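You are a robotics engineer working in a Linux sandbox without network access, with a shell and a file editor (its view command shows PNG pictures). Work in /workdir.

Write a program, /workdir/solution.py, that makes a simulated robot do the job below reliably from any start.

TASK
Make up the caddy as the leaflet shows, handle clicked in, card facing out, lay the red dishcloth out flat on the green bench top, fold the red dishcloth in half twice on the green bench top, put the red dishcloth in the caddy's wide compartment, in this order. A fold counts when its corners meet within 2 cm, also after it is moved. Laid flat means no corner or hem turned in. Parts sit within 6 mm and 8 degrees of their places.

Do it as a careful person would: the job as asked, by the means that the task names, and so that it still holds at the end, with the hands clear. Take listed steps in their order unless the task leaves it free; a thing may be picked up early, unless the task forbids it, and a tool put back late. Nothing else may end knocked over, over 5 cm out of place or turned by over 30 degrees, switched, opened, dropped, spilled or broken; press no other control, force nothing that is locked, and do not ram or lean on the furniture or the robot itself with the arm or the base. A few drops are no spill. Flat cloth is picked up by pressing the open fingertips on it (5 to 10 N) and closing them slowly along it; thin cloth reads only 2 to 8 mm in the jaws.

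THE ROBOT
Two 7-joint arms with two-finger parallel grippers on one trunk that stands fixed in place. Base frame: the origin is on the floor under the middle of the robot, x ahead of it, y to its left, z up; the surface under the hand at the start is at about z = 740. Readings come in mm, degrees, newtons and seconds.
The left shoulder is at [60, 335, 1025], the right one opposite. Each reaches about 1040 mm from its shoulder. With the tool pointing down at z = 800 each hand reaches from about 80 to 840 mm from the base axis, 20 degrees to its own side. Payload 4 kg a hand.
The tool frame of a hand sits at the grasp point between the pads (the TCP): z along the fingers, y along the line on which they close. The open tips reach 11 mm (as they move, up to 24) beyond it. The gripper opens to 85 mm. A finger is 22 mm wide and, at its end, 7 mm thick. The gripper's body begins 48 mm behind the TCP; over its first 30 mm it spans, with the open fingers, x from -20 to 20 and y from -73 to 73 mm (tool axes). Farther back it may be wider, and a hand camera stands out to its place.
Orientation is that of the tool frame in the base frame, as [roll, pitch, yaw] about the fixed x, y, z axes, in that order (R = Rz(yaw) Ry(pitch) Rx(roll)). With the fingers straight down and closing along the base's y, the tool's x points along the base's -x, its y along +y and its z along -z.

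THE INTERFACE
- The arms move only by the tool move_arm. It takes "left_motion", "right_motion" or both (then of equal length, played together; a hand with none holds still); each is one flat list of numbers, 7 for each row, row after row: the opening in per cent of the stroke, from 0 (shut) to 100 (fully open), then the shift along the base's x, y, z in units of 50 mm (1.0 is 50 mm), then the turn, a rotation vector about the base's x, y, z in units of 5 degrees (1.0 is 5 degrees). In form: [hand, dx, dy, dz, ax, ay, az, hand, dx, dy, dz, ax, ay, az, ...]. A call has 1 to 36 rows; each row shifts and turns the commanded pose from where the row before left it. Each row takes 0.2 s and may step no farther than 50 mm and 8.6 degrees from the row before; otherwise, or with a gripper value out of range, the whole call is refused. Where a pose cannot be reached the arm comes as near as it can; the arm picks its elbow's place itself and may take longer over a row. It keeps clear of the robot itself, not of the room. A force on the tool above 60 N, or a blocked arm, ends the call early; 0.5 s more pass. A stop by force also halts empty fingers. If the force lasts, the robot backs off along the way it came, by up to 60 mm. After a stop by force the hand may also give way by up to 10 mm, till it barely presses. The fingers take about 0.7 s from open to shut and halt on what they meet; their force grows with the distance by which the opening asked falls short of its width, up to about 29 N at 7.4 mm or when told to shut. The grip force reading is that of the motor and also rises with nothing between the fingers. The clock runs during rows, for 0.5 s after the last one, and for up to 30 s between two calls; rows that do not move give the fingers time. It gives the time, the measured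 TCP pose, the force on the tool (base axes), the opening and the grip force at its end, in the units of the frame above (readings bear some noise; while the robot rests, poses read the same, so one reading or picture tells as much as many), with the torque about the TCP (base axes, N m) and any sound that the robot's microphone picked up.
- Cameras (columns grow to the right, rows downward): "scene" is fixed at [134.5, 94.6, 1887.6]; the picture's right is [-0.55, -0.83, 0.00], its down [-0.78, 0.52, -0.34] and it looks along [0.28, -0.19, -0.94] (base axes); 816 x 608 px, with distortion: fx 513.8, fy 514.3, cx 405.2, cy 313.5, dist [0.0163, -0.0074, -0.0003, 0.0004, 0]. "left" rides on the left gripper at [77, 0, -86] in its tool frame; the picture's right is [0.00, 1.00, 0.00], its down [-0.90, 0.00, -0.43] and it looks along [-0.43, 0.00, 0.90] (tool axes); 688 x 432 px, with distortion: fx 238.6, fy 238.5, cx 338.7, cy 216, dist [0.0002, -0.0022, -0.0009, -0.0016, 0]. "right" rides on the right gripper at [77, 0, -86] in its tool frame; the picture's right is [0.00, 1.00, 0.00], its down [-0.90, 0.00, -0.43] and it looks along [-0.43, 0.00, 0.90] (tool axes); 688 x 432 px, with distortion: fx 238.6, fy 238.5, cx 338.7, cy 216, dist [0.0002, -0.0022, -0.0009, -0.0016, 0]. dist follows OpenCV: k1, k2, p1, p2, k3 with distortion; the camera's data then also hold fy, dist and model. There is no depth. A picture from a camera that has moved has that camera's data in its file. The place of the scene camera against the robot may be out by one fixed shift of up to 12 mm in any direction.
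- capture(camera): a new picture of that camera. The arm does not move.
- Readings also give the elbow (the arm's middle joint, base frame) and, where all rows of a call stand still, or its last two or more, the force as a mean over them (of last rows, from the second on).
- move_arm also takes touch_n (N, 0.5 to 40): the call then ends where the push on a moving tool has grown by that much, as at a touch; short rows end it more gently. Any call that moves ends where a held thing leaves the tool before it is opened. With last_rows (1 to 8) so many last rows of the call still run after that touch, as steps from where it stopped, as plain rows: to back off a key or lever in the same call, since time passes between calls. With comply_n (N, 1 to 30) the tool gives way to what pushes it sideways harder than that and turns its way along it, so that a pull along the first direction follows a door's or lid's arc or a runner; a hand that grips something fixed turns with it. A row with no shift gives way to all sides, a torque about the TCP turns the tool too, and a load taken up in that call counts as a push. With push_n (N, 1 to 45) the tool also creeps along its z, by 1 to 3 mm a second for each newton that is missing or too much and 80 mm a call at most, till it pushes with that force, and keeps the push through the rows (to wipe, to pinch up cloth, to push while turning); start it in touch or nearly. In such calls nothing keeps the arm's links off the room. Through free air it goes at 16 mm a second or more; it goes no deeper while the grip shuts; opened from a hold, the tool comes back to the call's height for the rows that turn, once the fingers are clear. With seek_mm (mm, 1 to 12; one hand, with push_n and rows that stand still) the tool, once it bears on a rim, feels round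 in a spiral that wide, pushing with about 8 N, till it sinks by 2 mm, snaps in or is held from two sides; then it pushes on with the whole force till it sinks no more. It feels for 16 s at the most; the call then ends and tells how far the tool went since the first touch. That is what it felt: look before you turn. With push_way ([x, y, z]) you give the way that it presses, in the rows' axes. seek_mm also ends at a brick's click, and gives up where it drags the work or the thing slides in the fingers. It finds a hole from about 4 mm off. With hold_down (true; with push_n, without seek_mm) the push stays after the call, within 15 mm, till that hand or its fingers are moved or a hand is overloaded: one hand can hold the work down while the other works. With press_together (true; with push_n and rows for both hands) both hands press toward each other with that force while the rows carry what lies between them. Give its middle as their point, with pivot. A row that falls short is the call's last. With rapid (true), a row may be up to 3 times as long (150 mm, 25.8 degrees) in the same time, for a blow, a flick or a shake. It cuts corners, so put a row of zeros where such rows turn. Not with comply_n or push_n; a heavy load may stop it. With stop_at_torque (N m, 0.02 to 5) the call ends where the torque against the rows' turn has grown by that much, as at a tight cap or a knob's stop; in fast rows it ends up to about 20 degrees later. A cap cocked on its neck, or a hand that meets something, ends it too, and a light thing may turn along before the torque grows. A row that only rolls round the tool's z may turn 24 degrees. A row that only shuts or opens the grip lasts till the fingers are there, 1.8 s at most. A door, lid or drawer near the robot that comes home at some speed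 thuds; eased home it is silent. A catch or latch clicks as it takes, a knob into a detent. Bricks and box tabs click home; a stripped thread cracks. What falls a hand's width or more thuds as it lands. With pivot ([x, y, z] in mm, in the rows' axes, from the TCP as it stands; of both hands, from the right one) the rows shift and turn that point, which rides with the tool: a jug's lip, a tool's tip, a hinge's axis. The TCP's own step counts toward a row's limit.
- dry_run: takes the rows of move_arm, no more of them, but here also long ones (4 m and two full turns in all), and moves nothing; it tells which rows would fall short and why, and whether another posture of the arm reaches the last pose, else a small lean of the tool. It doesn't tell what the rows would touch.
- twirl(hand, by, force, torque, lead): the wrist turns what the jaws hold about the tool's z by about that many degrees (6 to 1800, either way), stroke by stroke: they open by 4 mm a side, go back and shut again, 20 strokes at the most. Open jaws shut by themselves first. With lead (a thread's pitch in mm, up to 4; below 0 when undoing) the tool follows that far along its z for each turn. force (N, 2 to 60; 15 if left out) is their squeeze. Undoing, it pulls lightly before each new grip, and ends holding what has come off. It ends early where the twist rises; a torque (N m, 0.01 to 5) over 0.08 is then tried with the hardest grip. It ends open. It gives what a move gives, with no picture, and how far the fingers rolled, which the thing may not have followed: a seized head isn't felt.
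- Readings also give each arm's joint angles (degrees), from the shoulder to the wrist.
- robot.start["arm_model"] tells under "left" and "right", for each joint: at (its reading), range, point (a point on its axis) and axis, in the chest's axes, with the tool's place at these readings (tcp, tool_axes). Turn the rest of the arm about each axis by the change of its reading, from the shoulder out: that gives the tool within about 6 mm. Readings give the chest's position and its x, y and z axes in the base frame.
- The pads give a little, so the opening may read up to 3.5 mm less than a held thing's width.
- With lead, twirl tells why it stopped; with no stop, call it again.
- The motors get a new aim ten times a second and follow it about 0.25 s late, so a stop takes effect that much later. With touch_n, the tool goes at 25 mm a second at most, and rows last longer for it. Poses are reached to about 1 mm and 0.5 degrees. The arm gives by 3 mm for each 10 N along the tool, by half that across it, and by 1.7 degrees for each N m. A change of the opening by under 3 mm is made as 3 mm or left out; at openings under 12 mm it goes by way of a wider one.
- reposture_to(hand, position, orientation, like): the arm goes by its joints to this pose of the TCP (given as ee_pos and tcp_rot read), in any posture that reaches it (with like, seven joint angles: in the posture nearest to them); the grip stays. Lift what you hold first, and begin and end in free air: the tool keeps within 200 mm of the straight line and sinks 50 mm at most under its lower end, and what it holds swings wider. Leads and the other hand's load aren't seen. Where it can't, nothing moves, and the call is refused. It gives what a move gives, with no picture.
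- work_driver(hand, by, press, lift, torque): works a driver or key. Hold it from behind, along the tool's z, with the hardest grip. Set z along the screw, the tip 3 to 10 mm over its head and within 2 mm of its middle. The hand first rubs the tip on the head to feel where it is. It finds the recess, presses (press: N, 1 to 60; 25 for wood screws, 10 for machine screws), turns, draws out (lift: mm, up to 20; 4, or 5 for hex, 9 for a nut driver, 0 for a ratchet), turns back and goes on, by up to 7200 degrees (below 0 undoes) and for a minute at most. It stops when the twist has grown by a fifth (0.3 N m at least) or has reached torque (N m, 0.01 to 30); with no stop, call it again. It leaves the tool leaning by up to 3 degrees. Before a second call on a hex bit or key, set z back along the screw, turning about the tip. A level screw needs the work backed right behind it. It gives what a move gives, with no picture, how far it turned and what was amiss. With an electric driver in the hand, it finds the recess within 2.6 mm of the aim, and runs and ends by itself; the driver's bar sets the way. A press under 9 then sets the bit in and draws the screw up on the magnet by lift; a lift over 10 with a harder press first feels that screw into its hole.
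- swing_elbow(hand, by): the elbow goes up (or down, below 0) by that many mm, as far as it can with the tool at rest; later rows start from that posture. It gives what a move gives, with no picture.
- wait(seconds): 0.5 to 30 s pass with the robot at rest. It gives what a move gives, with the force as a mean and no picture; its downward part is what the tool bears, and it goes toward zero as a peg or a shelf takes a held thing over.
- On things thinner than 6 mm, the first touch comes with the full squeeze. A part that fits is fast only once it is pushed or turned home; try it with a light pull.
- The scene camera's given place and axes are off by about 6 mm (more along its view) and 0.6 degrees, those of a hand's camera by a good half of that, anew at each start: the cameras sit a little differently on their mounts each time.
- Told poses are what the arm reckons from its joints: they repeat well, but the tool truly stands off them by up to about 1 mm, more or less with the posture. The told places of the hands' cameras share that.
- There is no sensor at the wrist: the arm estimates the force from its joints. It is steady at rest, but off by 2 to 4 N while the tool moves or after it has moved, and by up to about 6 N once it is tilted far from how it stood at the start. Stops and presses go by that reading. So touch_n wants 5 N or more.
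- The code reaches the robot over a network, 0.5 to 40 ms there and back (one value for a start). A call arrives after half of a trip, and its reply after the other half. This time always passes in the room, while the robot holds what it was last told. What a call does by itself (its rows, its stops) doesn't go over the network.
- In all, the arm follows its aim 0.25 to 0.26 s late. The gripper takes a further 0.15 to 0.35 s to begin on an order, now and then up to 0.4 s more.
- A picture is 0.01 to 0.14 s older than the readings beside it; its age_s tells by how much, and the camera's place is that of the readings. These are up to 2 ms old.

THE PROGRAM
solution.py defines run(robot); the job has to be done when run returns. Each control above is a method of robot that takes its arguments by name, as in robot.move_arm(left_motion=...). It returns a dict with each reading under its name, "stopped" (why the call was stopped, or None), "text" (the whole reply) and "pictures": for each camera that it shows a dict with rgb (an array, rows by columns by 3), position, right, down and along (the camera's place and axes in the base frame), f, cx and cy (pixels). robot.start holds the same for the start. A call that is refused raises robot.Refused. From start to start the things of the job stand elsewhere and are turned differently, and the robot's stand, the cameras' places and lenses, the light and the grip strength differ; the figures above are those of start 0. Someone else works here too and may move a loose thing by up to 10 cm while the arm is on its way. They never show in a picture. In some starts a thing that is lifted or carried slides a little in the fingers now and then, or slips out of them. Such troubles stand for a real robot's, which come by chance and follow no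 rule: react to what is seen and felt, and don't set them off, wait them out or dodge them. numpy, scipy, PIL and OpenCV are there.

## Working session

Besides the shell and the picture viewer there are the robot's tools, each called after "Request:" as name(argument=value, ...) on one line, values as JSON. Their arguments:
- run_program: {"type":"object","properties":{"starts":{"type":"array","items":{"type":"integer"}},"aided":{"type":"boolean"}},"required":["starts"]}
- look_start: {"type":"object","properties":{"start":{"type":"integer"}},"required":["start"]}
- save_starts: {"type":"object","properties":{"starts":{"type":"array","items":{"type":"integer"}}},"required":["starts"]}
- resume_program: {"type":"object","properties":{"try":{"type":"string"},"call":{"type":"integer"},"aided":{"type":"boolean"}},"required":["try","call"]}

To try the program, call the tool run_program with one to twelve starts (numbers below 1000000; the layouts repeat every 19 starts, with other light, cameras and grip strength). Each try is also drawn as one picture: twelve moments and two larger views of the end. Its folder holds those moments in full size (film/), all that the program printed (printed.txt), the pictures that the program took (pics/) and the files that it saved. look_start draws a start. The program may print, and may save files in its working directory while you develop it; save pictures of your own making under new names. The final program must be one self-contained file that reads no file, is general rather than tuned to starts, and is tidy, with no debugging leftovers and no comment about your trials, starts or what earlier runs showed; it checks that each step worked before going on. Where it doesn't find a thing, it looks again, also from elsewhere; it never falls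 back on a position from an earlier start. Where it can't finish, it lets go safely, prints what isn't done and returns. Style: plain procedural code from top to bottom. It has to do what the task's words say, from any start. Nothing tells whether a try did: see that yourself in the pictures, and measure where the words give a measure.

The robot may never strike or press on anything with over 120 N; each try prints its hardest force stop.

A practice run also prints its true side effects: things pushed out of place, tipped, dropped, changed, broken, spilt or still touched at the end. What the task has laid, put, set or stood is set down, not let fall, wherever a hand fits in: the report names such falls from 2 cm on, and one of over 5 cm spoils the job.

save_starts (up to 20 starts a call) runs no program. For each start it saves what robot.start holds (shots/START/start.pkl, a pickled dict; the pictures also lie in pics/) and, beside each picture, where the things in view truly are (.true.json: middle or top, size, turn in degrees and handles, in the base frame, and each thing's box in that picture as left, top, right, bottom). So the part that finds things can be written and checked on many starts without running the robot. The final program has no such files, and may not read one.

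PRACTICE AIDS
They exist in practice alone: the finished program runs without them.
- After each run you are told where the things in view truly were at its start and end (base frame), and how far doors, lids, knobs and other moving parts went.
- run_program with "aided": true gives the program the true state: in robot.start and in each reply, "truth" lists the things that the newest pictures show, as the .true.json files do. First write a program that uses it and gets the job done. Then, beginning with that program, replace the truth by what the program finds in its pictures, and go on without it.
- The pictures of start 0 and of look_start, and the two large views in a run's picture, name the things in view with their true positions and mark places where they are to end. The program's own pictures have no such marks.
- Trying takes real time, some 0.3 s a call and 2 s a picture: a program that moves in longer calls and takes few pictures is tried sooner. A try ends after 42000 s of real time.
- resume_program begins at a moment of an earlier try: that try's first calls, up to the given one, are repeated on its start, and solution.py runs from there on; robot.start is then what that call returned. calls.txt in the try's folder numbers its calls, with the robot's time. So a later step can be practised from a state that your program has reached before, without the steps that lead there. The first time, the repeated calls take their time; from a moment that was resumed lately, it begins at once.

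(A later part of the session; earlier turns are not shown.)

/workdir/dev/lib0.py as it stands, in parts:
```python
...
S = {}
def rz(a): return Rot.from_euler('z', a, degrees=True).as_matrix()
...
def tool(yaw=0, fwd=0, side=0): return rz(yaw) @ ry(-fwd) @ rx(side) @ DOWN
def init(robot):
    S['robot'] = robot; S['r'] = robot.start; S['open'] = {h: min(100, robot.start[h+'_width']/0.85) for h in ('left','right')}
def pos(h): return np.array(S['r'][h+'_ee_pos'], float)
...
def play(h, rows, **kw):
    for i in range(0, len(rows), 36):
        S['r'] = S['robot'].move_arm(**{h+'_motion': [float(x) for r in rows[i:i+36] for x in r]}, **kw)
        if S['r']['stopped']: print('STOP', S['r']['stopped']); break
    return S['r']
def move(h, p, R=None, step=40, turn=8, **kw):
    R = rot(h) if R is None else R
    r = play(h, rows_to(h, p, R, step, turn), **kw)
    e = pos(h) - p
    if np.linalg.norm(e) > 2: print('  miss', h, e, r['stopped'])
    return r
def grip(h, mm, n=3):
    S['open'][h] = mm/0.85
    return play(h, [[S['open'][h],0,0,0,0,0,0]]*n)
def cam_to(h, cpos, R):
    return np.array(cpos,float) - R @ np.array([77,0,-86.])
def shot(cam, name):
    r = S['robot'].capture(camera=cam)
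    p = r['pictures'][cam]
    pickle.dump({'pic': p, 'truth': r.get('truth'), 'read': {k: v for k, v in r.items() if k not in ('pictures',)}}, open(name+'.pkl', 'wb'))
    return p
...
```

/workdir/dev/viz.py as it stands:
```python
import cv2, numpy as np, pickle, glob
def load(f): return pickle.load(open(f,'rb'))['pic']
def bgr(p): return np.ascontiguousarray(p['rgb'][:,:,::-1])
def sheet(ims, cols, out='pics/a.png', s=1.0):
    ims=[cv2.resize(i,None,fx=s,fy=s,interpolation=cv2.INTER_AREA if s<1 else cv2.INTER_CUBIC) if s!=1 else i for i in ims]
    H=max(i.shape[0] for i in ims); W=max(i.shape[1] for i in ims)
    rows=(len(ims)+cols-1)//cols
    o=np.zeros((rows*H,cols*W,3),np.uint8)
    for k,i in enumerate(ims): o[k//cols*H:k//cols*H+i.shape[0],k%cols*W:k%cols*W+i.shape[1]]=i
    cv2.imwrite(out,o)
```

View /workdir/pics/a.png

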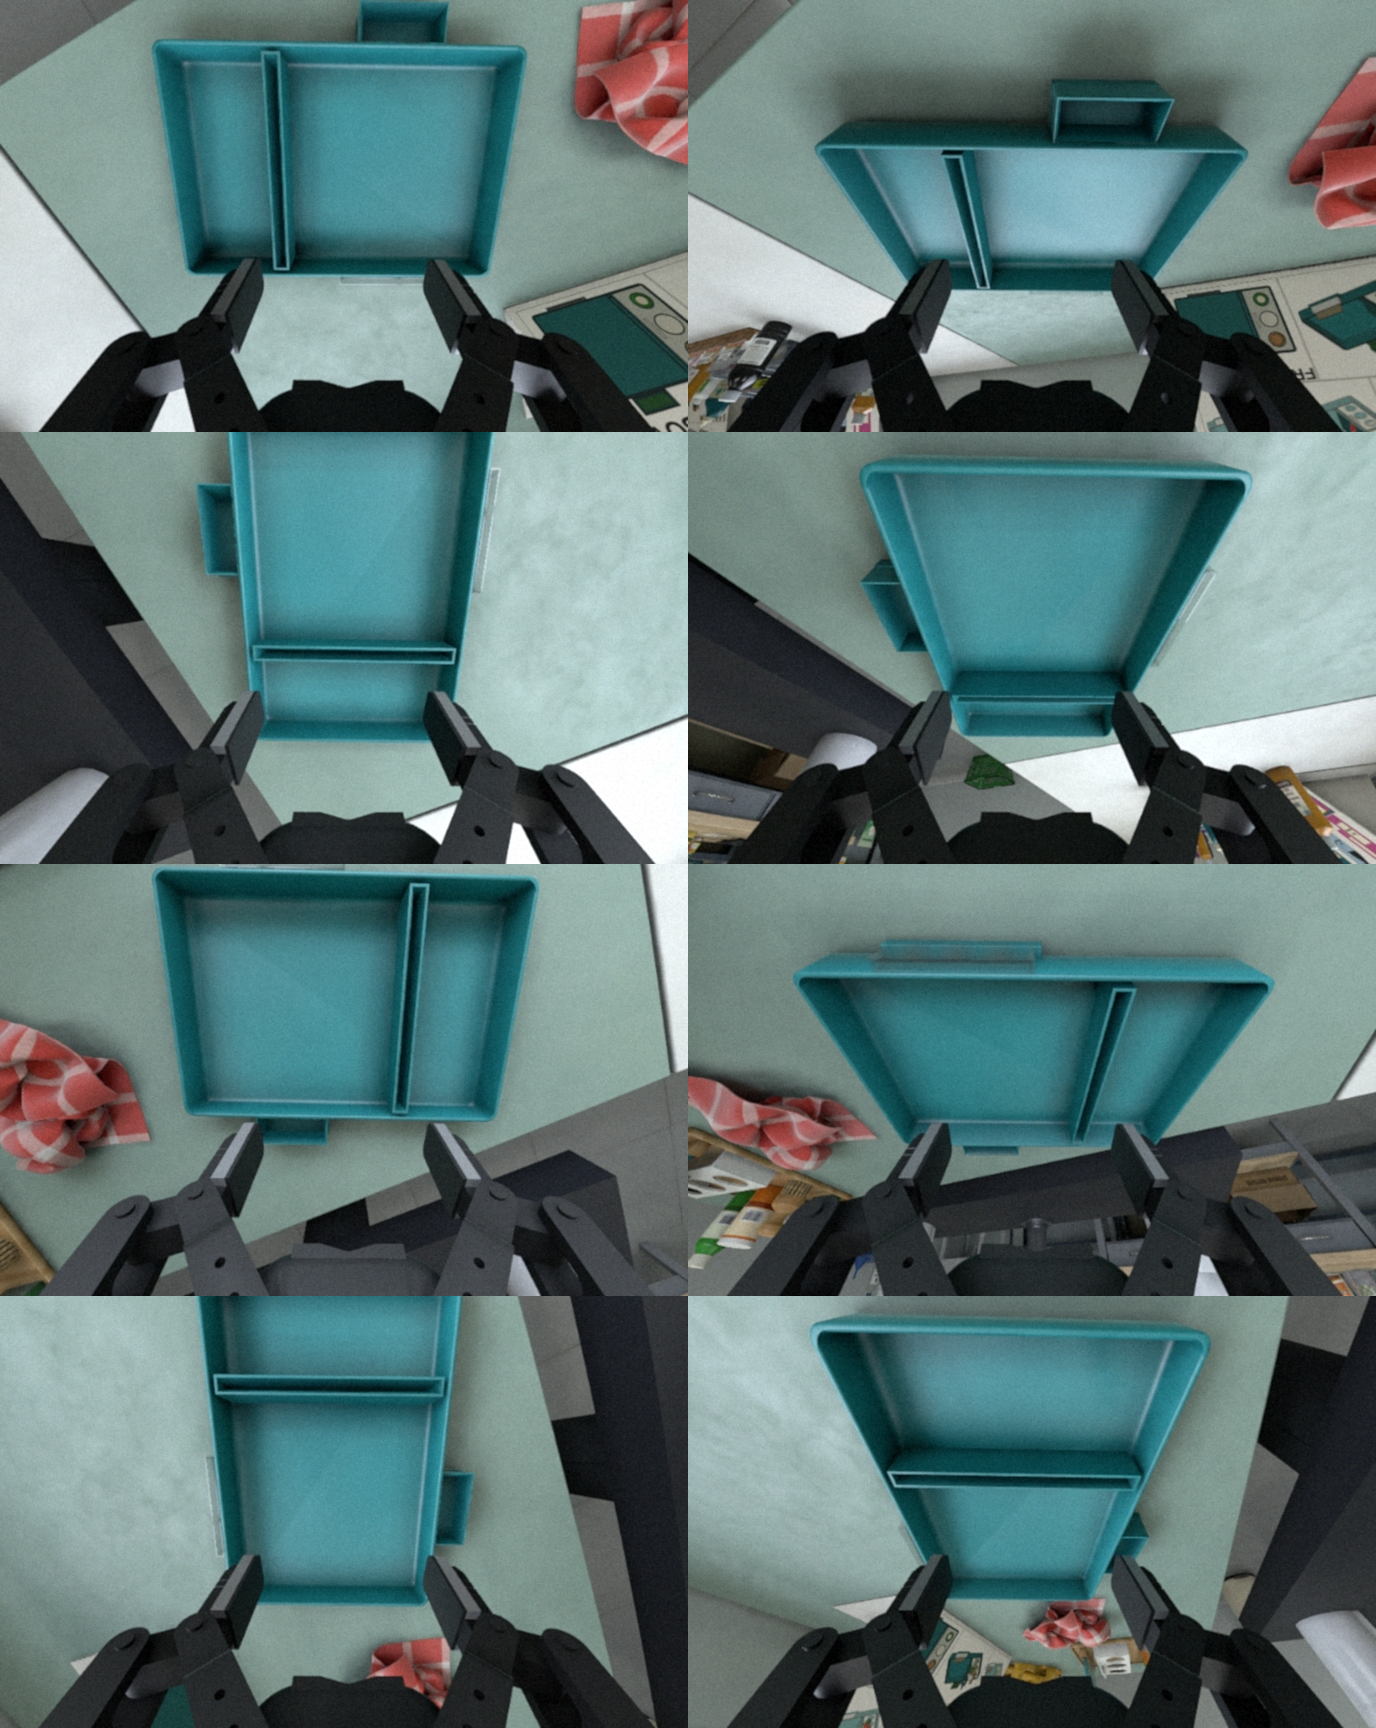

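View /workdir/pics/b.png

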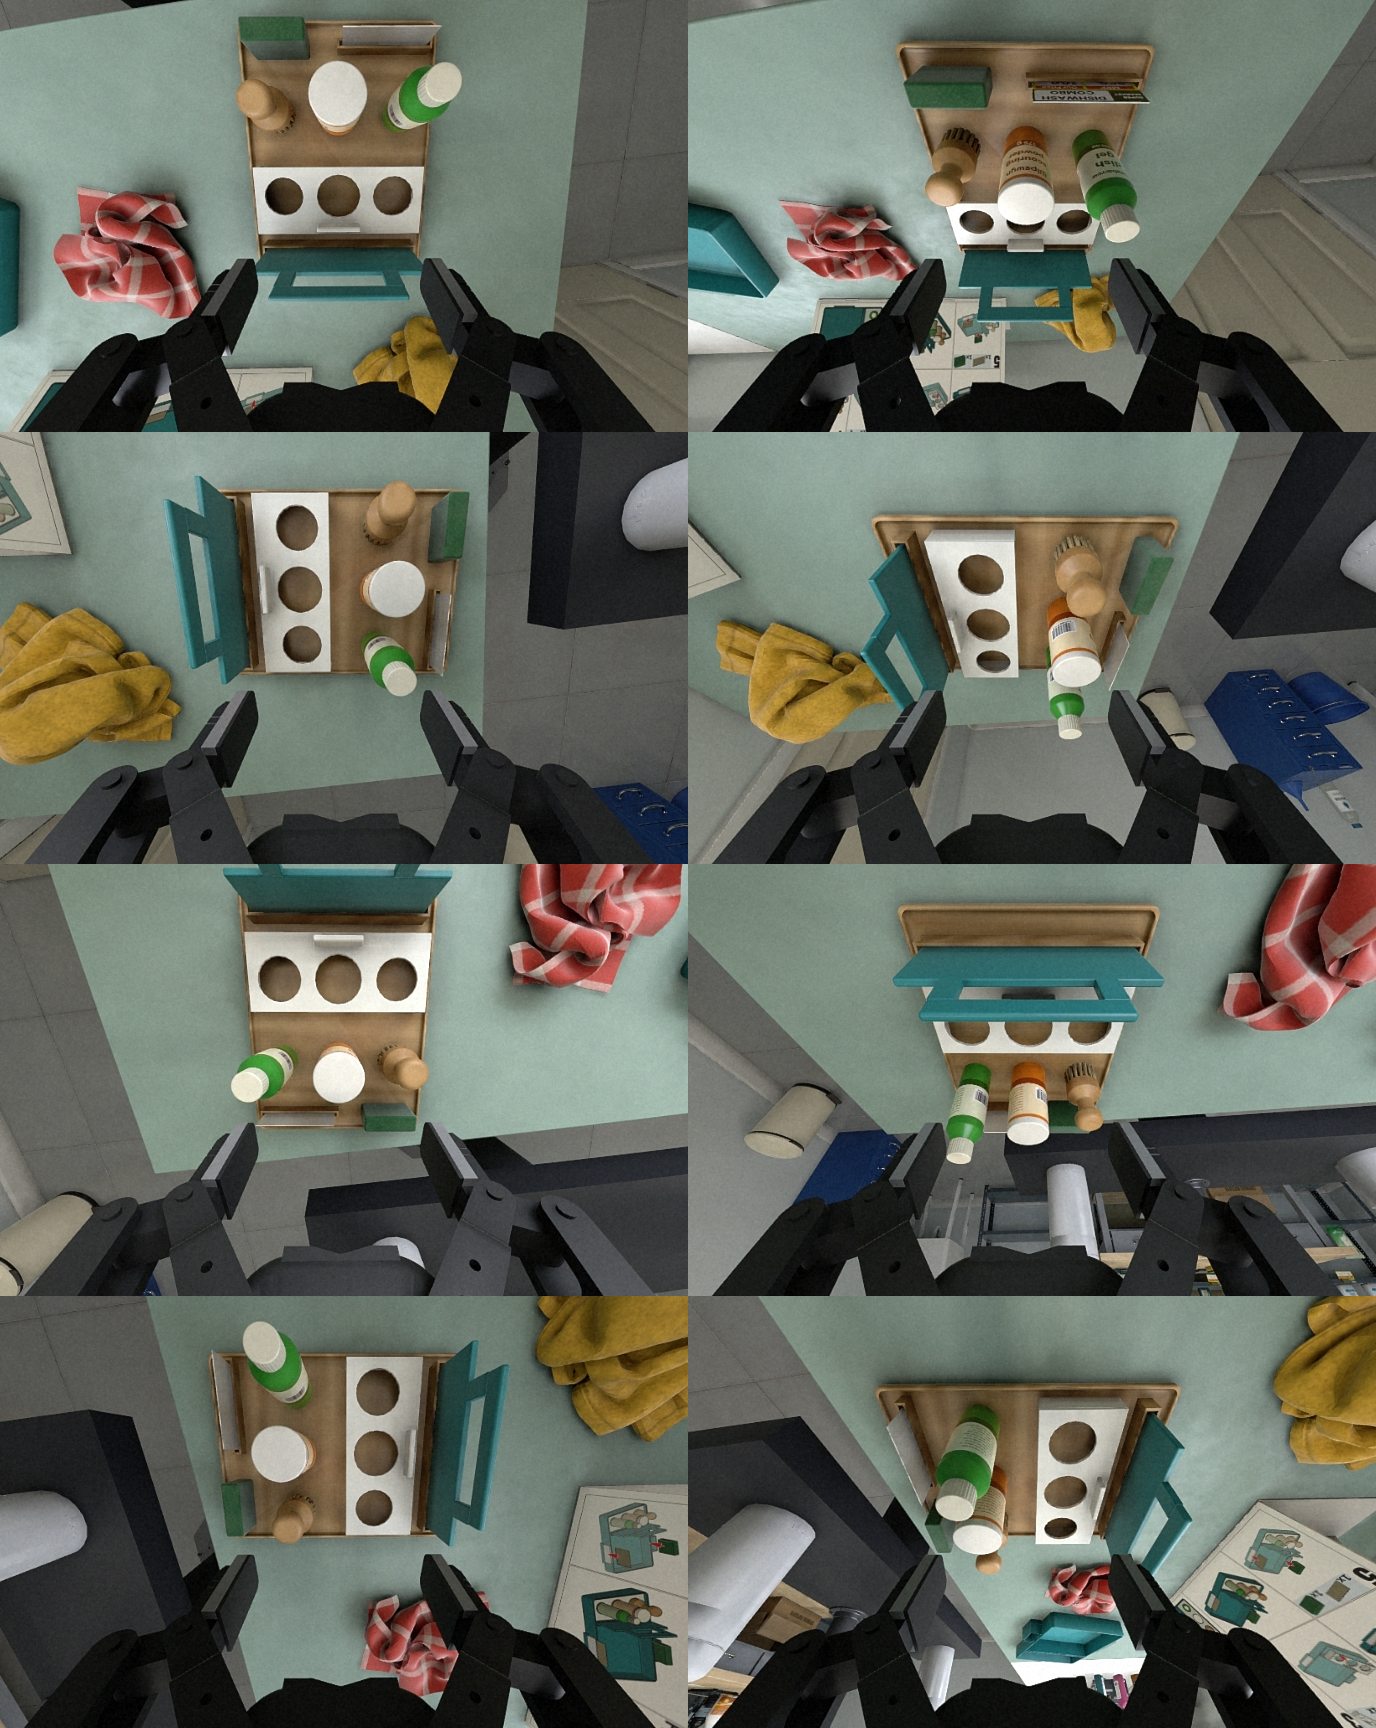

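```bash
cd /workdir; cat >> dev/lib0.py <<'EOF'
def things(r=None): return {x['name']: x for x in (r or S['r'])['truth']}
def cloth(r=None):
    c = things(r).get('red dishcloth'); return c
def yawby(h, d):
    n = int(abs(d) / 20) + 1
    play(h, [[S['open'][h], 0,0,0,0,0,d/n/5]] * n)
def force(h): return np.array(S['r'][h+'_wrist_force'])
def pinch(h, xy, R, w=40, z0=800, F=7):
    grip(h, w)
    move(h, [xy[0], xy[1], z0 + 40], R)
    move(h, [xy[0], xy[1], 772], R, step=20)
    r = play(h, [[S['open'][h], 0, 0, -0.04, 0, 0, 0]] * 10, touch_n=5)
    print('touch', pos(h), force(h))
    r = play(h, [[w / 0.85 * (1 - (k + 1) / 12), 0, 0, 0, 0, 0, 0] for k in range(12)] + [[0] * 7] * 3, push_n=F)
    S['open'][h] = 0
    print('pinched', pos(h), force(h), r[h+'_width'], r[h+'_grasp_force'], r['time_s'])
EOF
cat > dev/e3.py <<'EOF'
def run(robot):
    init(robot)
    T = things()
    C = T['teal caddy']; c = np.array(C['centre']); a = C['yaw']
    h = 'right'
    g = c + rz(a) @ [-60, -11.5, 0]
    grip(h, 40); yawby(h, a - 90)
    move(h, [g[0], g[1], 850], tool(a - 90)); move(h, [g[0], g[1], 778], step=15, touch_n=15)
    r = grip(h, 0, 5); print(r['text'])
    r = move(h, [g[0], g[1], 830], step=10); print(r['text']); print(things()['teal caddy'])
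    shot('scene', 's0'); print(things(S['r'])['teal caddy'])
    r = move(h, [420, -380, 830], tool(-90), step=20, turn=4)
    r = move(h, [420, -380, 770], step=10, touch_n=8); print(r['text'])
    grip(h, 40); move(h, [420, -380, 1000])
    h = 'left'
    p = cloth(robot.start)['centre']
    t0 = time.time()
    pinch(h, p, tool(0))
    move(h, [450, 50, 1150], tool(0), step=30)
    print(S['r'][h+'_width'], force(h), cloth())
    R = tool(90, 60)
    move('right', cam_to('right', [450, -250, 1000], R), R)
    shot('right', 'h0'); shot('scene', 's1'); shot('left', 'l0')
    print(cloth())
EOF
cat dev/lib0.py dev/e3.py > solution.py
```

```text
(no output)
```

Request:
run_program(starts=[2], aided=true)

```text
start 2: the program ran to its end; ended at 42 s after 21 calls; force stops 0; side effects: dishcloth is still touched; picture: runs/004_start2/film.png
truly, at the start (base frame, mm): teal caddy middle [476.0, -231.0, 760.0], turned 64.0 degrees; white caddy insert middle [504.0, 369.0, 771.0], turned -7.0 degrees; dish gel bottle middle [414.0, 452.0, 810.0], turned -97.0 degrees; scouring powder tub middle [405.0, 381.0, 796.0], turned -97.0 degrees; pot brush middle [396.0, 309.0, 790.0], turned -97.0 degrees; combo price card middle [344.0, 439.0, 773.0], turned -97.0 degrees; green scouring pad middle [330.0, 327.0, 771.0], turned -97.0 degrees; teal caddy handle middle [569.0, 361.0, 811.0], turned -7.0 degrees; red dishcloth middle [535.0, 90.0, 758.0], its own corners [[517.0, 162.0, 742.0], [449.0, 34.0, 742.0], [506.0, 12.0, 761.0], [630.0, 117.0, 741.0]], 27% lying open; green bench top top [670.0, 65.0, 740.0], turned 90.0 degrees; caddy's wide compartment top [509.0, -191.0, 744.0], turned 64.0 degrees; caddy parts tray middle [455.0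, 375.0, 755.0], turned -97.0 degrees
truly, at the end (base frame, mm): teal caddy middle [478.0, -367.0, 760.0], turned 0.0 degrees; white caddy insert middle [504.0, 369.0, 771.0], turned -7.0 degrees; dish gel bottle middle [414.0, 452.0, 810.0], turned -97.0 degrees; scouring powder tub middle [405.0, 381.0, 796.0], turned -97.0 degrees; pot brush middle [396.0, 309.0, 790.0], turned -97.0 degrees; combo price card middle [344.0, 439.0, 773.0], turned -97.0 degrees; green scouring pad middle [330.0, 327.0, 771.0], turned -97.0 degrees; teal caddy handle middle [569.0, 361.0, 811.0], turned -7.0 degrees; red dishcloth middle [464.0, 54.0, 1054.0], its own corners [[418.0, 97.0, 927.0], [481.0, 0.0, 942.0], [433.0, 35.0, 1053.0], [533.0, 77.0, 997.0]], 12% lying open; green bench top top [670.0, 65.0, 740.0], turned 90.0 degrees; caddy's wide compartment top [529.0, -378.0, 744.0], turned 0.0 degrees
 'teal caddy', 'centre': [474.0, -232.0, 811.0], 'size': [310.0, 249.0, 40.0], 'yaw': 64.0, 'tilt': 0, 'foot_top_z': [791.0, 832.0]}
{'name': 'teal caddy', 'centre': [474.0, -232.0, 811.0], 'size': [310.0, 249.0, 40.0], 'yaw': 64.0, 'tilt': 0, 'foot_top_z': [791.0, 832.0]}
STOP stopped in row 6 (right hand): the force on the tool changed by as much as was asked; the commanded pose now lies on the row's line, as far along as the tool got
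  miss right [-0.2  0.2 12.1] stopped in row 6 (right hand): the force on the tool changed by as much as was asked; the commanded pose now lies on the row's line, as far along as the tool got
time_s: 18.5
left_ee_pos: [439.9, 132.9, 1090.6]
left_tcp_rot: [180.0, 0.0, -180.0]
left_wrist_force: [-1.5, 0.6, -0.2]
left_moment: [-0.03, -0.19, -0.1]
left_width: 85.0
left_grasp_force: 0.1
left_joint angles: [6.5, 18.4, -29.7, 78.8, 9.0, 85.2, 144.3]
left_elbow: [190.1, 321.1, 1425.0]
right_ee_pos: [419.8, -379.8, 782.1]
right_tcp_rot: [179.7, 0.1, 90.0]
right_wrist_force: [1.0, 0.2, -2.6]
right_moment: [-0.07, 0.36, -0.13]
right_width: 15.0
right_grasp_force: 32.8
right_joint angles: [-33.2, 39.1, -35.5, 121.2, 43.0, 32.5, 56.2]
right_elbow: [275.9, -478.9, 1353.9]
right joints allow a turn about the tool's z of: [340.0, -150.0]
chest position: [0.0, -0.0, 1024.8]
chest axes: [[1.0, 0.0, 0.0], [0.0, 1.0, 0.0], [0.0, 0.0, 1.0]]
stopped in row 6 (right hand): the force on the tool changed by as much as was asked; the commanded pose now lies on the row's line, as far along as the tool got
STOP stopped in row 5 (left hand): the force on the tool changed by as much as was asked; the commanded pose now lies on the row's line, as far along as the tool got
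touch [534.3  90.2 769. ] [-0.5  1.2  1.9]
pinched [535.8  89.  770.3] [-2.   2.   7.7] 5.6 20.1 32.5
  miss left [-1.   1.2 -4.4] None
3.8 [-1.   1.3 -1.9] {'name': 'red dishcloth', 'centre': [463.0, 54.0, 1055.0], 'corners': [[407.0, 35.0, 966.0], [498.0, 5.0, 1128.0], [525.0, 72.0, 995.0], [420.0, 121.0, 971.0]], 'top_z': 1162.0, 'own_corners': [[412.0, 105.0, 931.0], [479.0, 1.0, 942.0], [433.0, 37.0, 1053.0], [525.0, 72.0, 995.0]], 'lies_open': 0.13}
  miss right [-1.8 -6.6 -1.7] None
{'name': 'red dishcloth', 'centre': [464.0, 54.0, 1054.0], 'corners': [[408.0, 30.0, 965.0], [499.0, 6.0, 1128.0], [533.0, 77.0, 997.0], [426.0, 115.0, 966.0]], 'top_z': 1161.0, 'own_corners': [[418.0, 97.0, 927.0], [482.0, 0.0, 942.0], [433.0, 35.0, 1053.0], [533.0, 77.0, 997.0]], 'lies_open': 0.12}
```

```bash
cd /workdir; cat runs/004*/printed.txt | grep -v -e joint -e elbow -e chest -e left_ | cut -c1-400
```

```text
time_s: 10.0
right_ee_pos: [460.6, -290.4, 778.6]
right_tcp_rot: [179.9, 0.0, 154.2]
right_wrist_force: [0.5, -2.1, 3.8]
right_mean force: [-0.25, -1.4, 3.32]
right_moment: [0.22, 0.4, -0.11]
right_width: 15.0
right_grasp_force: 32.2
time_s: 11.7
right_ee_pos: [459.7, -290.0, 829.9]
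right_tcp_rot: [-179.9, 0.0, 154.2]
right_wrist_force: [0.5, -1.5, -5.6]
right_moment: [0.0, 0.19, -0.05]
right_width: 15.0
right_grasp_force: 33.0
{'name': 'teal caddy', 'centre': [474.0, -232.0, 811.0], 'size': [310.0, 249.0, 40.0], 'yaw': 64.0, 'tilt': 0, 'foot_top_z': [791.0, 832.0]}
{'name': 'teal caddy', 'centre': [474.0, -232.0, 811.0], 'size': [310.0, 249.0, 40.0], 'yaw': 64.0, 'tilt': 0, 'foot_top_z': [791.0, 832.0]}
STOP stopped in row 6 (right hand): the force on the tool changed by as much as was asked; the commanded pose now lies on the row's line, as far along as the tool got
  miss right [-0.2  0.2 12.1] stopped in row 6 (right hand): the force on the tool changed by as much as was asked; the commanded pose now lies on the row's line, as far along as the tool got
time_s: 18.5
right_ee_pos: [419.8, -379.8, 782.1]
right_tcp_rot: [179.7, 0.1, 90.0]
right_wrist_force: [1.0, 0.2, -2.6]
right_moment: [-0.07, 0.36, -0.13]
right_width: 15.0
right_grasp_force: 32.8
stopped in row 6 (right hand): the force on the tool changed by as much as was asked; the commanded pose now lies on the row's line, as far along as the tool got
STOP stopped in row 5 (left hand): the force on the tool changed by as much as was asked; the commanded pose now lies on the row's line, as far along as the tool got
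touch [534.3  90.2 769. ] [-0.5  1.2  1.9]
pinched [535.8  89.  770.3] [-2.   2.   7.7] 5.6 20.1 32.5
  miss left [-1.   1.2 -4.4] None
3.8 [-1.   1.3 -1.9] {'name': 'red dishcloth', 'centre': [463.0, 54.0, 1055.0], 'corners': [[407.0, 35.0, 966.0], [498.0, 5.0, 1128.0], [525.0, 72.0, 995.0], [420.0, 121.0, 971.0]], 'top_z': 1162.0, 'own_corners': [[412.0, 105.0, 931.0], [479.0, 1.0, 942.0], [433.0, 37.0, 1053.0], [525.0, 72.0, 995.0]], 'lies_open': 0.13}
  miss right [-1.8 -6.6 -1.7] None
{'name': 'red dishcloth', 'centre': [464.0, 54.0, 1054.0], 'corners': [[408.0, 30.0, 965.0], [499.0, 6.0, 1128.0], [533.0, 77.0, 997.0], [426.0, 115.0, 966.0]], 'top_z': 1161.0, 'own_corners': [[418.0, 97.0, 927.0], [482.0, 0.0, 942.0], [433.0, 35.0, 1053.0], [533.0, 77.0, 997.0]], 'lies_open': 0.12}
```

```bash
cd /workdir; ls -l --time-style=full-iso runs/004*/ runs/004*/pics runs/003*/c0.pkl runs/003*/t7.pkl runs/003*/solution.py runs/003*/film.png| awk '{print $7,$9}' | grep -v json; cat runs/004*/calls.txt | tr '\n' ';'; python3 -c "
from dev.viz import *
sheet([bgr(load(f'runs/004_start2/{k}.pkl')) for k in ['h0','l0','s1']],2)
"
```

```text
13:09:56.727194137 runs/003_start2/c0.pkl
00:00:00.000000000 runs/003_start2/film.png
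13:09:48.746202890 runs/003_start2/solution.py
13:11:33.869427792 runs/003_start2/t7.pkl
 
 
 
00:00:00.000000000 calls.txt
13:19:48.987167539 film
00:00:00.000000000 film.png
13:17:50.204027086 h0.pkl
13:17:52.626195975 l0.pkl
13:17:52.609822252 pics
13:17:52.626195975 printed.txt
13:14:15.304267109 s0.pkl
13:17:51.625566762 s1.pkl
13:13:39.412210295 solution.py
 
 
 
00:00:00.000000000 000_left.png
00:00:00.000000000 000_right.png
00:00:00.000000000 000_scene.png
00:00:00.000000000 008_scene.png
00:00:00.000000000 024_right.png
00:00:00.000000000 025_scene.png
00:00:00.000000000 026_left.png
1 1.8 s move_arm;2 2.7 s move_arm;3 4.5 s move_arm;4 7.9 s move_arm;5 10.0 s move_arm;6 11.7 s move_arm;7 11.8 s capture;8 15.7 s move_arm;9 18.5 s move_arm;10 20.0 s move_arm;11 21.8 s move_arm;12 23.5 s move_arm;13 25.4 s move_arm;14 26.7 s move_arm;15 28.2 s move_arm;16 32.5 s move_arm;17 35.8 s move_arm;18 41.8 s move_arm;19 41.8 s capture;20 41.8 s capture;21 41.9 s capture;
```

View /workdir/pics/a.png

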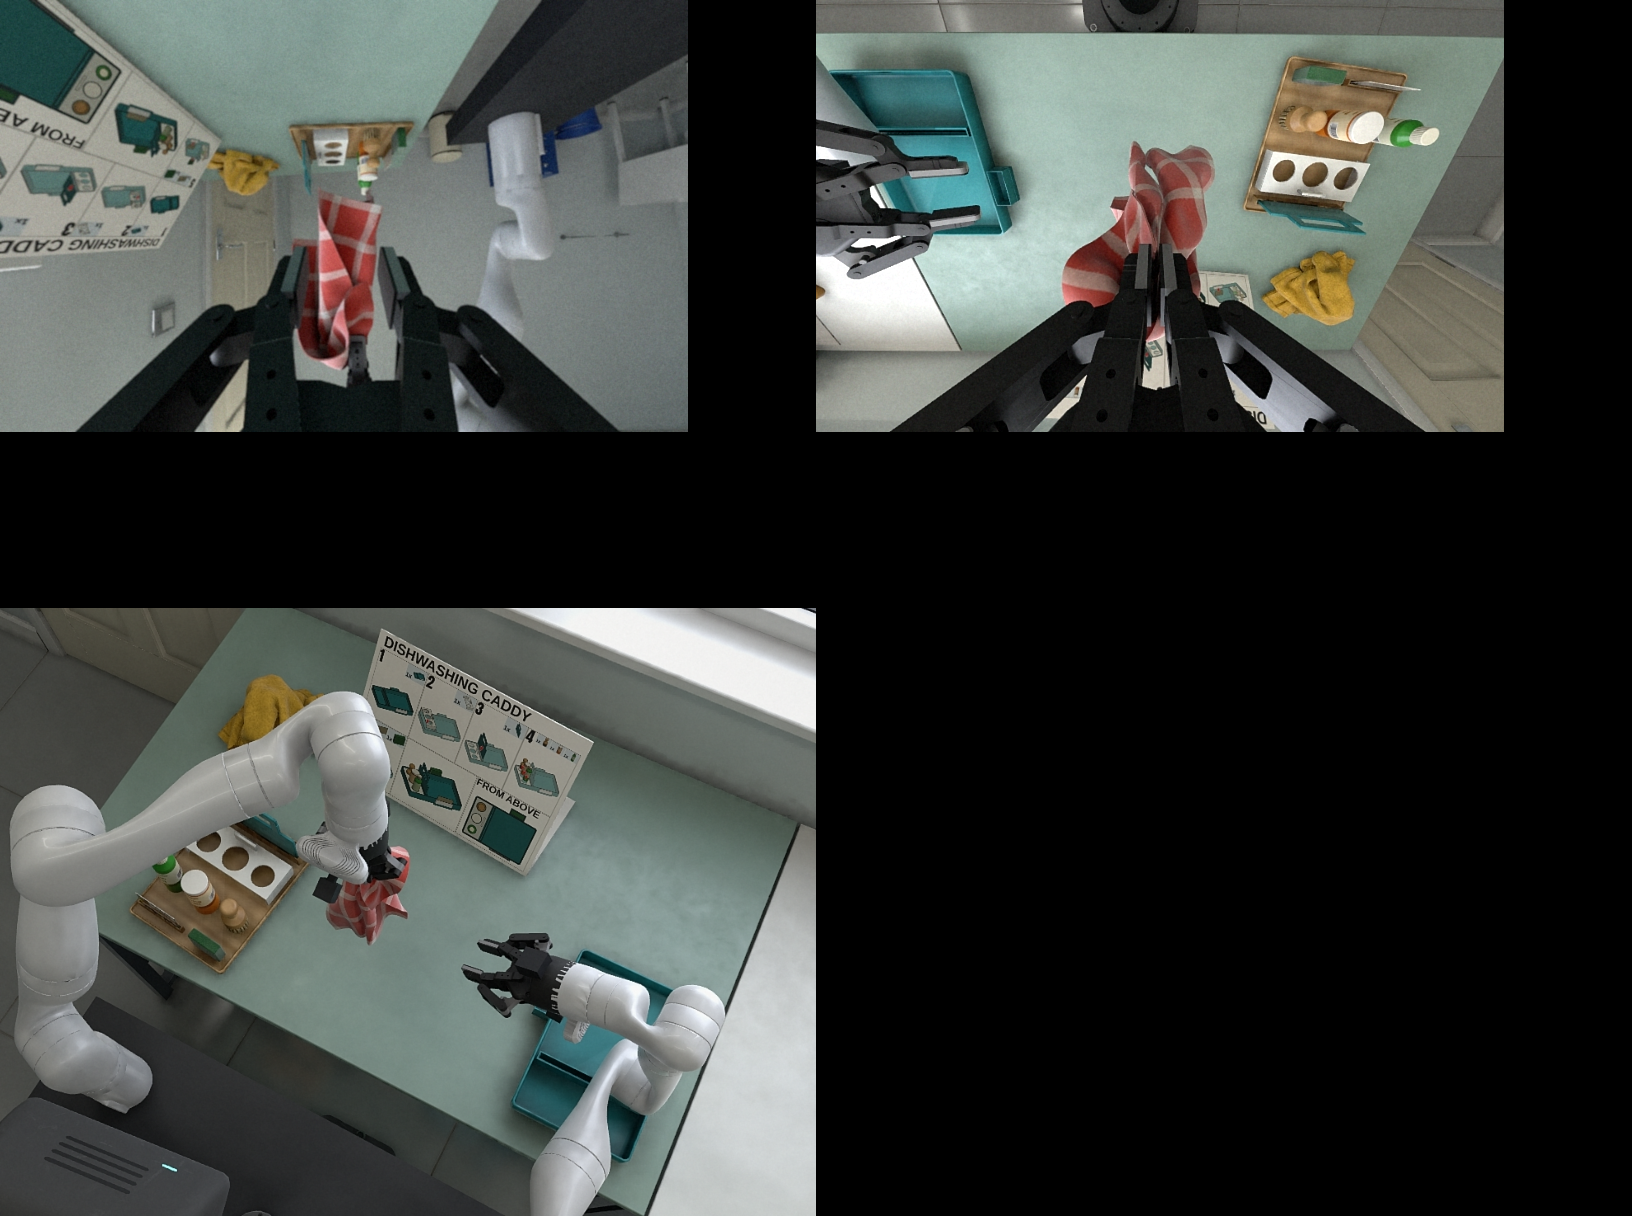

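```bash
cd /workdir; which gcc cc clang g++; python3 -c "import numba"
cat > dev/e4.py <<'EOF'
def wrap(a, m=360): return (a + m / 2) % m - m / 2
def run(robot):
    init(robot); t0 = time.time()
    T = things(); b = np.array(T['green bench top']['top'])
    c = cloth(); oc = np.array(c['own_corners']); m = np.array(c['centre'])
    h, o = 'left', 'right'
    move(h, cam_to(h, [m[0] - 40, m[1], 1020], tool(0, -15)), tool(0, -15)); shot(h, 'top0')
    k = max(range(4), key=lambda i: np.linalg.norm(oc[i, :2] - m[:2]) - 3 * (oc[i, 2] - 741))
    d = m[:2] - oc[k, :2]; d /= np.linalg.norm(d)
    yaw = np.degrees(np.arctan2(d[1], d[0])) % 180
    print('corner', k, oc[k], yaw)
    grip(h, 36); yawby(h, yaw)
    p = oc[k, :2] + 20 * d
    move(h, [*p, 810], tool(yaw)); shot(h, 'pre')
    pinch(h, p, tool(yaw), w=36, z0=760)
    shot(h, 'pinched'); print('T', time.time() - t0, S['r']['time_s'])
    x0, y0 = b[0] - 200, b[1] - 200
    move(h, [*p, 950], step=40); shot(h, 'lifted')
    move(h, [x0, y0, 1220], tool(90), step=40)
    print(S['r'][h+'_width'], cloth())
    R = tool(90, 70)
    move(o, cam_to(o, [x0, y0 - 330, 1050], R), R); shot(o, 'side0'); print(cloth())
    move(h, [x0, y0 + 370, 800], step=30); shot('scene', 'scene')
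    R = tool(90, -5)
    move(o, cam_to(o, [x0, y0 + 60, 1060], R), R); shot(o, 'top1'); print(cloth())
    print('T', time.time() - t0, S['r']['time_s'])
EOF
cat dev/lib0.py dev/e4.py > solution.py
```

```text
which: no gcc in (/usr/local/sbin:/usr/local/bin:/usr/sbin:/usr/bin:/sbin:/bin)
which: no cc in (/usr/local/sbin:/usr/local/bin:/usr/sbin:/usr/bin:/sbin:/bin)
which: no clang in (/usr/local/sbin:/usr/local/bin:/usr/sbin:/usr/bin:/sbin:/bin)
which: no g++ in (/usr/local/sbin:/usr/local/bin:/usr/sbin:/usr/bin:/sbin:/bin)
Traceback (most recent call last):
  File "<string>", line 1, in <module>
    import numba
ModuleNotFoundError: No module named 'numba'
```

Request:
run_program(starts=[1,6,11], aided=true)

```text
start 1: the program crashed; ended at 4 s after 4 calls; force stops 0; side effects: none; picture: runs/005_start1/film.png
truly, at the start (base frame, mm): teal caddy middle [415.0, -329.0, 760.0], turned -100.0 degrees; white caddy insert middle [430.0, 270.0, 771.0], turned 0.0 degrees; dish gel bottle middle [329.0, 342.0, 810.0], turned -90.0 degrees; scouring powder tub middle [330.0, 270.0, 796.0], turned -90.0 degrees; pot brush middle [330.0, 198.0, 790.0], turned -90.0 degrees; combo price card middle [262.0, 320.0, 773.0], turned -90.0 degrees; green scouring pad middle [262.0, 208.0, 771.0], turned -90.0 degrees; teal caddy handle middle [495.0, 271.0, 811.0], turned 0.0 degrees; red dishcloth middle [467.0, 36.0, 757.0], its own corners [[432.0, 108.0, 742.0], [371.0, -2.0, 750.0], [437.0, -30.0, 765.0], [591.0, 84.0, 741.0]], 32% lying open; green bench top top [620.0, -35.0, 740.0], turned 90.0 degrees; caddy's wide compartment top [395.0, -377.0, 744.0], turned -100.0 degrees; caddy leaflet middle [739.0, -46.0, 873.0], turned -105.0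 degrees; caddy parts tray middle [380.0, 270.0, 755.0], turned -90.0 degrees
truly, at the end (base frame, mm): teal caddy middle [415.0, -329.0, 760.0], turned -100.0 degrees; white caddy insert middle [430.0, 270.0, 771.0], turned 0.0 degrees; dish gel bottle middle [329.0, 342.0, 810.0], turned -90.0 degrees; scouring powder tub middle [330.0, 270.0, 796.0], turned -90.0 degrees; pot brush middle [330.0, 198.0, 790.0], turned -90.0 degrees; combo price card middle [262.0, 320.0, 773.0], turned -90.0 degrees; green scouring pad middle [262.0, 208.0, 771.0], turned -90.0 degrees; teal caddy handle middle [495.0, 271.0, 811.0], turned 0.0 degrees; red dishcloth middle [467.0, 36.0, 757.0], its own corners [[432.0, 108.0, 742.0], [371.0, -2.0, 750.0], [437.0, -30.0, 765.0], [591.0, 84.0, 741.0]], 32% lying open; green bench top top [620.0, -35.0, 740.0], turned 90.0 degrees; caddy's wide compartment top [395.0, -377.0, 744.0], turned -100.0 degrees; caddy leaflet middle [739.0, -46.0, 873.0], turned -105.0 degrees; caddy parts tray middle [380.0, 270.0, 755.0], turned -90.0 degrees; yellow t-shirt middle [748.0, 360.0, 772.0], its own corners (two of the hem, then the upper outer ends) [[669.0, 355.0, 741.0], [741.0, 363.0, 741.0], [797.0, 261.0, 741.0], [693.0, 437.0, 741.0]], the middle of its top edge [832.0, 337.0, 745.0], 20% lying open
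corner 3 [591.  84. 741.] 21.161259816828277
Traceback (most recent call last):
  File "solution.py", line 69, in run
    grip(h, 36); yawby(h, yaw)
                 ~~~~~^^^^^^^^
  File "solution.py", line 47, in yawby
    play(h, [[S['open'][h], 0,0,0,0,0,d/n/5]] * n)
    ~~~~^^^^^^^^^^^^^^^^^^^^^^^^^^^^^^^^^^^^^^^^^^
  File "solution.py", line 20, in play
    S['r'] = S['robot'].move_arm(**{h+'_motion': [float(x) for r in rows[i:i+36] for x in r]}, **kw)
             ~~~~~~~~~~~~~~~~~~~^^^^^^^^^^^^^^^^^^^^^^^^^^^^^^^^^^^^^^^^^^^^^^^^^^^^^^^^^^^^^^^^^^^^
Refused: row 1 steps farther than a row can; nothing moved

start 6: the program crashed; ended at 3 s after 4 calls; force stops 0; side effects: none; picture: runs/005_start6/film.png
truly, at the start (base frame, mm): teal caddy middle [437.0, -378.0, 760.0], turned -128.0 degrees; white caddy insert middle [452.0, 388.0, 771.0], turned -4.0 degrees; dish gel bottle middle [357.0, 467.0, 810.0], turned -94.0 degrees; scouring powder tub middle [352.0, 395.0, 796.0], turned -94.0 degrees; pot brush middle [347.0, 323.0, 790.0], turned -94.0 degrees; combo price card middle [289.0, 450.0, 773.0], turned -94.0 degrees; green scouring pad middle [280.0, 338.0, 771.0], turned -94.0 degrees; teal caddy handle middle [517.0, 383.0, 811.0], turned -4.0 degrees; red dishcloth middle [434.0, 63.0, 759.0], its own corners [[385.0, 143.0, 741.0], [371.0, 28.0, 756.0], [403.0, -5.0, 752.0], [533.0, 85.0, 741.0]], 27% lying open; green bench top top [620.0, 65.0, 740.0], turned 90.0 degrees; caddy's wide compartment top [397.0, -410.0, 744.0], turned -128.0 degrees; caddy leaflet middle [694.0, 124.0, 873.0], turned -89.0 degrees; caddy parts tray middle [402.0, 391.0, 755.0], turned -94.0 degrees
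truly, at the end (base frame, mm): teal caddy middle [437.0, -378.0, 760.0], turned -128.0 degrees; white caddy insert middle [452.0, 388.0, 771.0], turned -4.0 degrees; dish gel bottle middle [357.0, 467.0, 810.0], turned -94.0 degrees; scouring powder tub middle [352.0, 395.0, 796.0], turned -94.0 degrees; pot brush middle [347.0, 323.0, 790.0], turned -94.0 degrees; combo price card middle [289.0, 450.0, 773.0], turned -94.0 degrees; green scouring pad middle [280.0, 338.0, 771.0], turned -94.0 degrees; teal caddy handle middle [517.0, 383.0, 811.0], turned -4.0 degrees; red dishcloth middle [434.0, 63.0, 759.0], its own corners [[385.0, 143.0, 741.0], [371.0, 28.0, 756.0], [403.0, -5.0, 752.0], [533.0, 85.0, 741.0]], 27% lying open; green bench top top [620.0, 65.0, 740.0], turned 90.0 degrees; caddy's wide compartment top [397.0, -410.0, 744.0], turned -128.0 degrees; caddy leaflet middle [694.0, 124.0, 873.0], turned -89.0 degrees; caddy parts tray middle [402.0, 391.0, 755.0], turned -94.0 degrees
corner 3 [533.  85. 741.] 12.528807709151522
Traceback (most recent call last):
  File "solution.py", line 69, in run
    grip(h, 36); yawby(h, yaw)
                 ~~~~~^^^^^^^^
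  File "solution.py", line 47, in yawby
    play(h, [[S['open'][h], 0,0,0,0,0,d/n/5]] * n)
    ~~~~^^^^^^^^^^^^^^^^^^^^^^^^^^^^^^^^^^^^^^^^^^
  File "solution.py", line 20, in play
    S['r'] = S['robot'].move_arm(**{h+'_motion': [float(x) for r in rows[i:i+36] for x in r]}, **kw)
             ~~~~~~~~~~~~~~~~~~~^^^^^^^^^^^^^^^^^^^^^^^^^^^^^^^^^^^^^^^^^^^^^^^^^^^^^^^^^^^^^^^^^^^^
Refused: row 1 steps farther than a row can; nothing moved

start 11: the program crashed; ended at 4 s after 4 calls; force stops 0; side effects: none; picture: runs/005_start11/film.png
truly, at the start (base frame, mm): teal caddy middle [415.0, -249.0, 760.0], turned 99.0 degrees; white caddy insert middle [442.0, 445.0, 771.0], turned -4.0 degrees; dish gel bottle middle [348.0, 524.0, 810.0], turned -94.0 degrees; scouring powder tub middle [342.0, 452.0, 796.0], turned -94.0 degrees; pot brush middle [337.0, 380.0, 790.0], turned -94.0 degrees; combo price card middle [279.0, 507.0, 773.0], turned -94.0 degrees; green scouring pad middle [270.0, 395.0, 771.0], turned -94.0 degrees; teal caddy handle middle [507.0, 441.0, 811.0], turned -4.0 degrees; red dishcloth middle [465.0, 91.0, 758.0], its own corners [[431.0, 136.0, 741.0], [393.0, 15.0, 742.0], [457.0, 11.0, 785.0], [554.0, 151.0, 741.0]], 30% lying open; green bench top top [620.0, 115.0, 740.0], turned 90.0 degrees; caddy's wide compartment top [419.0, -198.0, 744.0], turned 99.0 degrees; caddy leaflet middle [706.0, 162.0, 873.0], turned -95.0 degrees; caddy parts tray middle [392.0, 449.0, 755.0], turned -94.0 degrees
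truly, at the end (base frame, mm): teal caddy middle [415.0, -249.0, 760.0], turned 99.0 degrees; white caddy insert middle [442.0, 445.0, 771.0], turned -4.0 degrees; dish gel bottle middle [348.0, 524.0, 810.0], turned -94.0 degrees; scouring powder tub middle [342.0, 452.0, 796.0], turned -94.0 degrees; pot brush middle [337.0, 380.0, 790.0], turned -94.0 degrees; combo price card middle [279.0, 507.0, 773.0], turned -94.0 degrees; green scouring pad middle [270.0, 395.0, 771.0], turned -94.0 degrees; teal caddy handle middle [507.0, 441.0, 811.0], turned -4.0 degrees; red dishcloth middle [465.0, 91.0, 758.0], its own corners [[431.0, 136.0, 741.0], [393.0, 15.0, 742.0], [457.0, 11.0, 785.0], [554.0, 151.0, 741.0]], 30% lying open; green bench top top [620.0, 115.0, 740.0], turned 90.0 degrees; caddy's wide compartment top [419.0, -198.0, 744.0], turned 99.0 degrees; caddy leaflet middle [706.0, 162.0, 873.0], turned -95.0 degrees; caddy parts tray middle [392.0, 449.0, 755.0], turned -94.0 degrees
corner 3 [554. 151. 741.] 33.98616710964859
Traceback (most recent call last):
  File "solution.py", line 69, in run
    grip(h, 36); yawby(h, yaw)
                 ~~~~~^^^^^^^^
  File "solution.py", line 47, in yawby
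    play(h, [[S['open'][h], 0,0,0,0,0,d/n/5]] * n)
    ~~~~^^^^^^^^^^^^^^^^^^^^^^^^^^^^^^^^^^^^^^^^^^
  File "solution.py", line 20, in play
    S['r'] = S['robot'].move_arm(**{h+'_motion': [float(x) for r in rows[i:i+36] for x in r]}, **kw)
             ~~~~~~~~~~~~~~~~~~~^^^^^^^^^^^^^^^^^^^^^^^^^^^^^^^^^^^^^^^^^^^^^^^^^^^^^^^^^^^^^^^^^^^^
Refused: row 1 steps farther than a row can; nothing moved
```

```bash
cd /workdir; ls -l --time-style=full-iso runs/00[5-7]*/top*.pkl | awk '{print $7,$9}'; python3 -c "
from dev.viz import *
sheet([bgr(load(f'{r}/{k}.pkl')) for k in ['top0','lifted','side0','top1'] for r in sorted(glob.glob('runs/00[5-7]*'))],3,s=0.8)
"
```

```text
13:22:24.582172409 runs/005_start1/top0.pkl
13:22:25.216119718 runs/005_start11/top0.pkl
13:22:25.709439143 runs/005_start6/top0.pklTraceback (most recent call last):
  File "<string>", line 3, in <module>
    sheet([bgr(load(f'{r}/{k}.pkl')) for k in ['top0','lifted','side0','top1'] for r in sorted(glob.glob('runs/00[5-7]*'))],3,s=0.8)
               ~~~~^^^^^^^^^^^^^^^^
  File "/workdir/dev/viz.py", line 2, in load
    def load(f): return pickle.load(open(f,'rb'))['pic']
                                    ~~~~^^^^^^^^
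FileNotFoundError: [Errno 2] No such file or directory: 'runs/005_start1/lifted.pkl'
```

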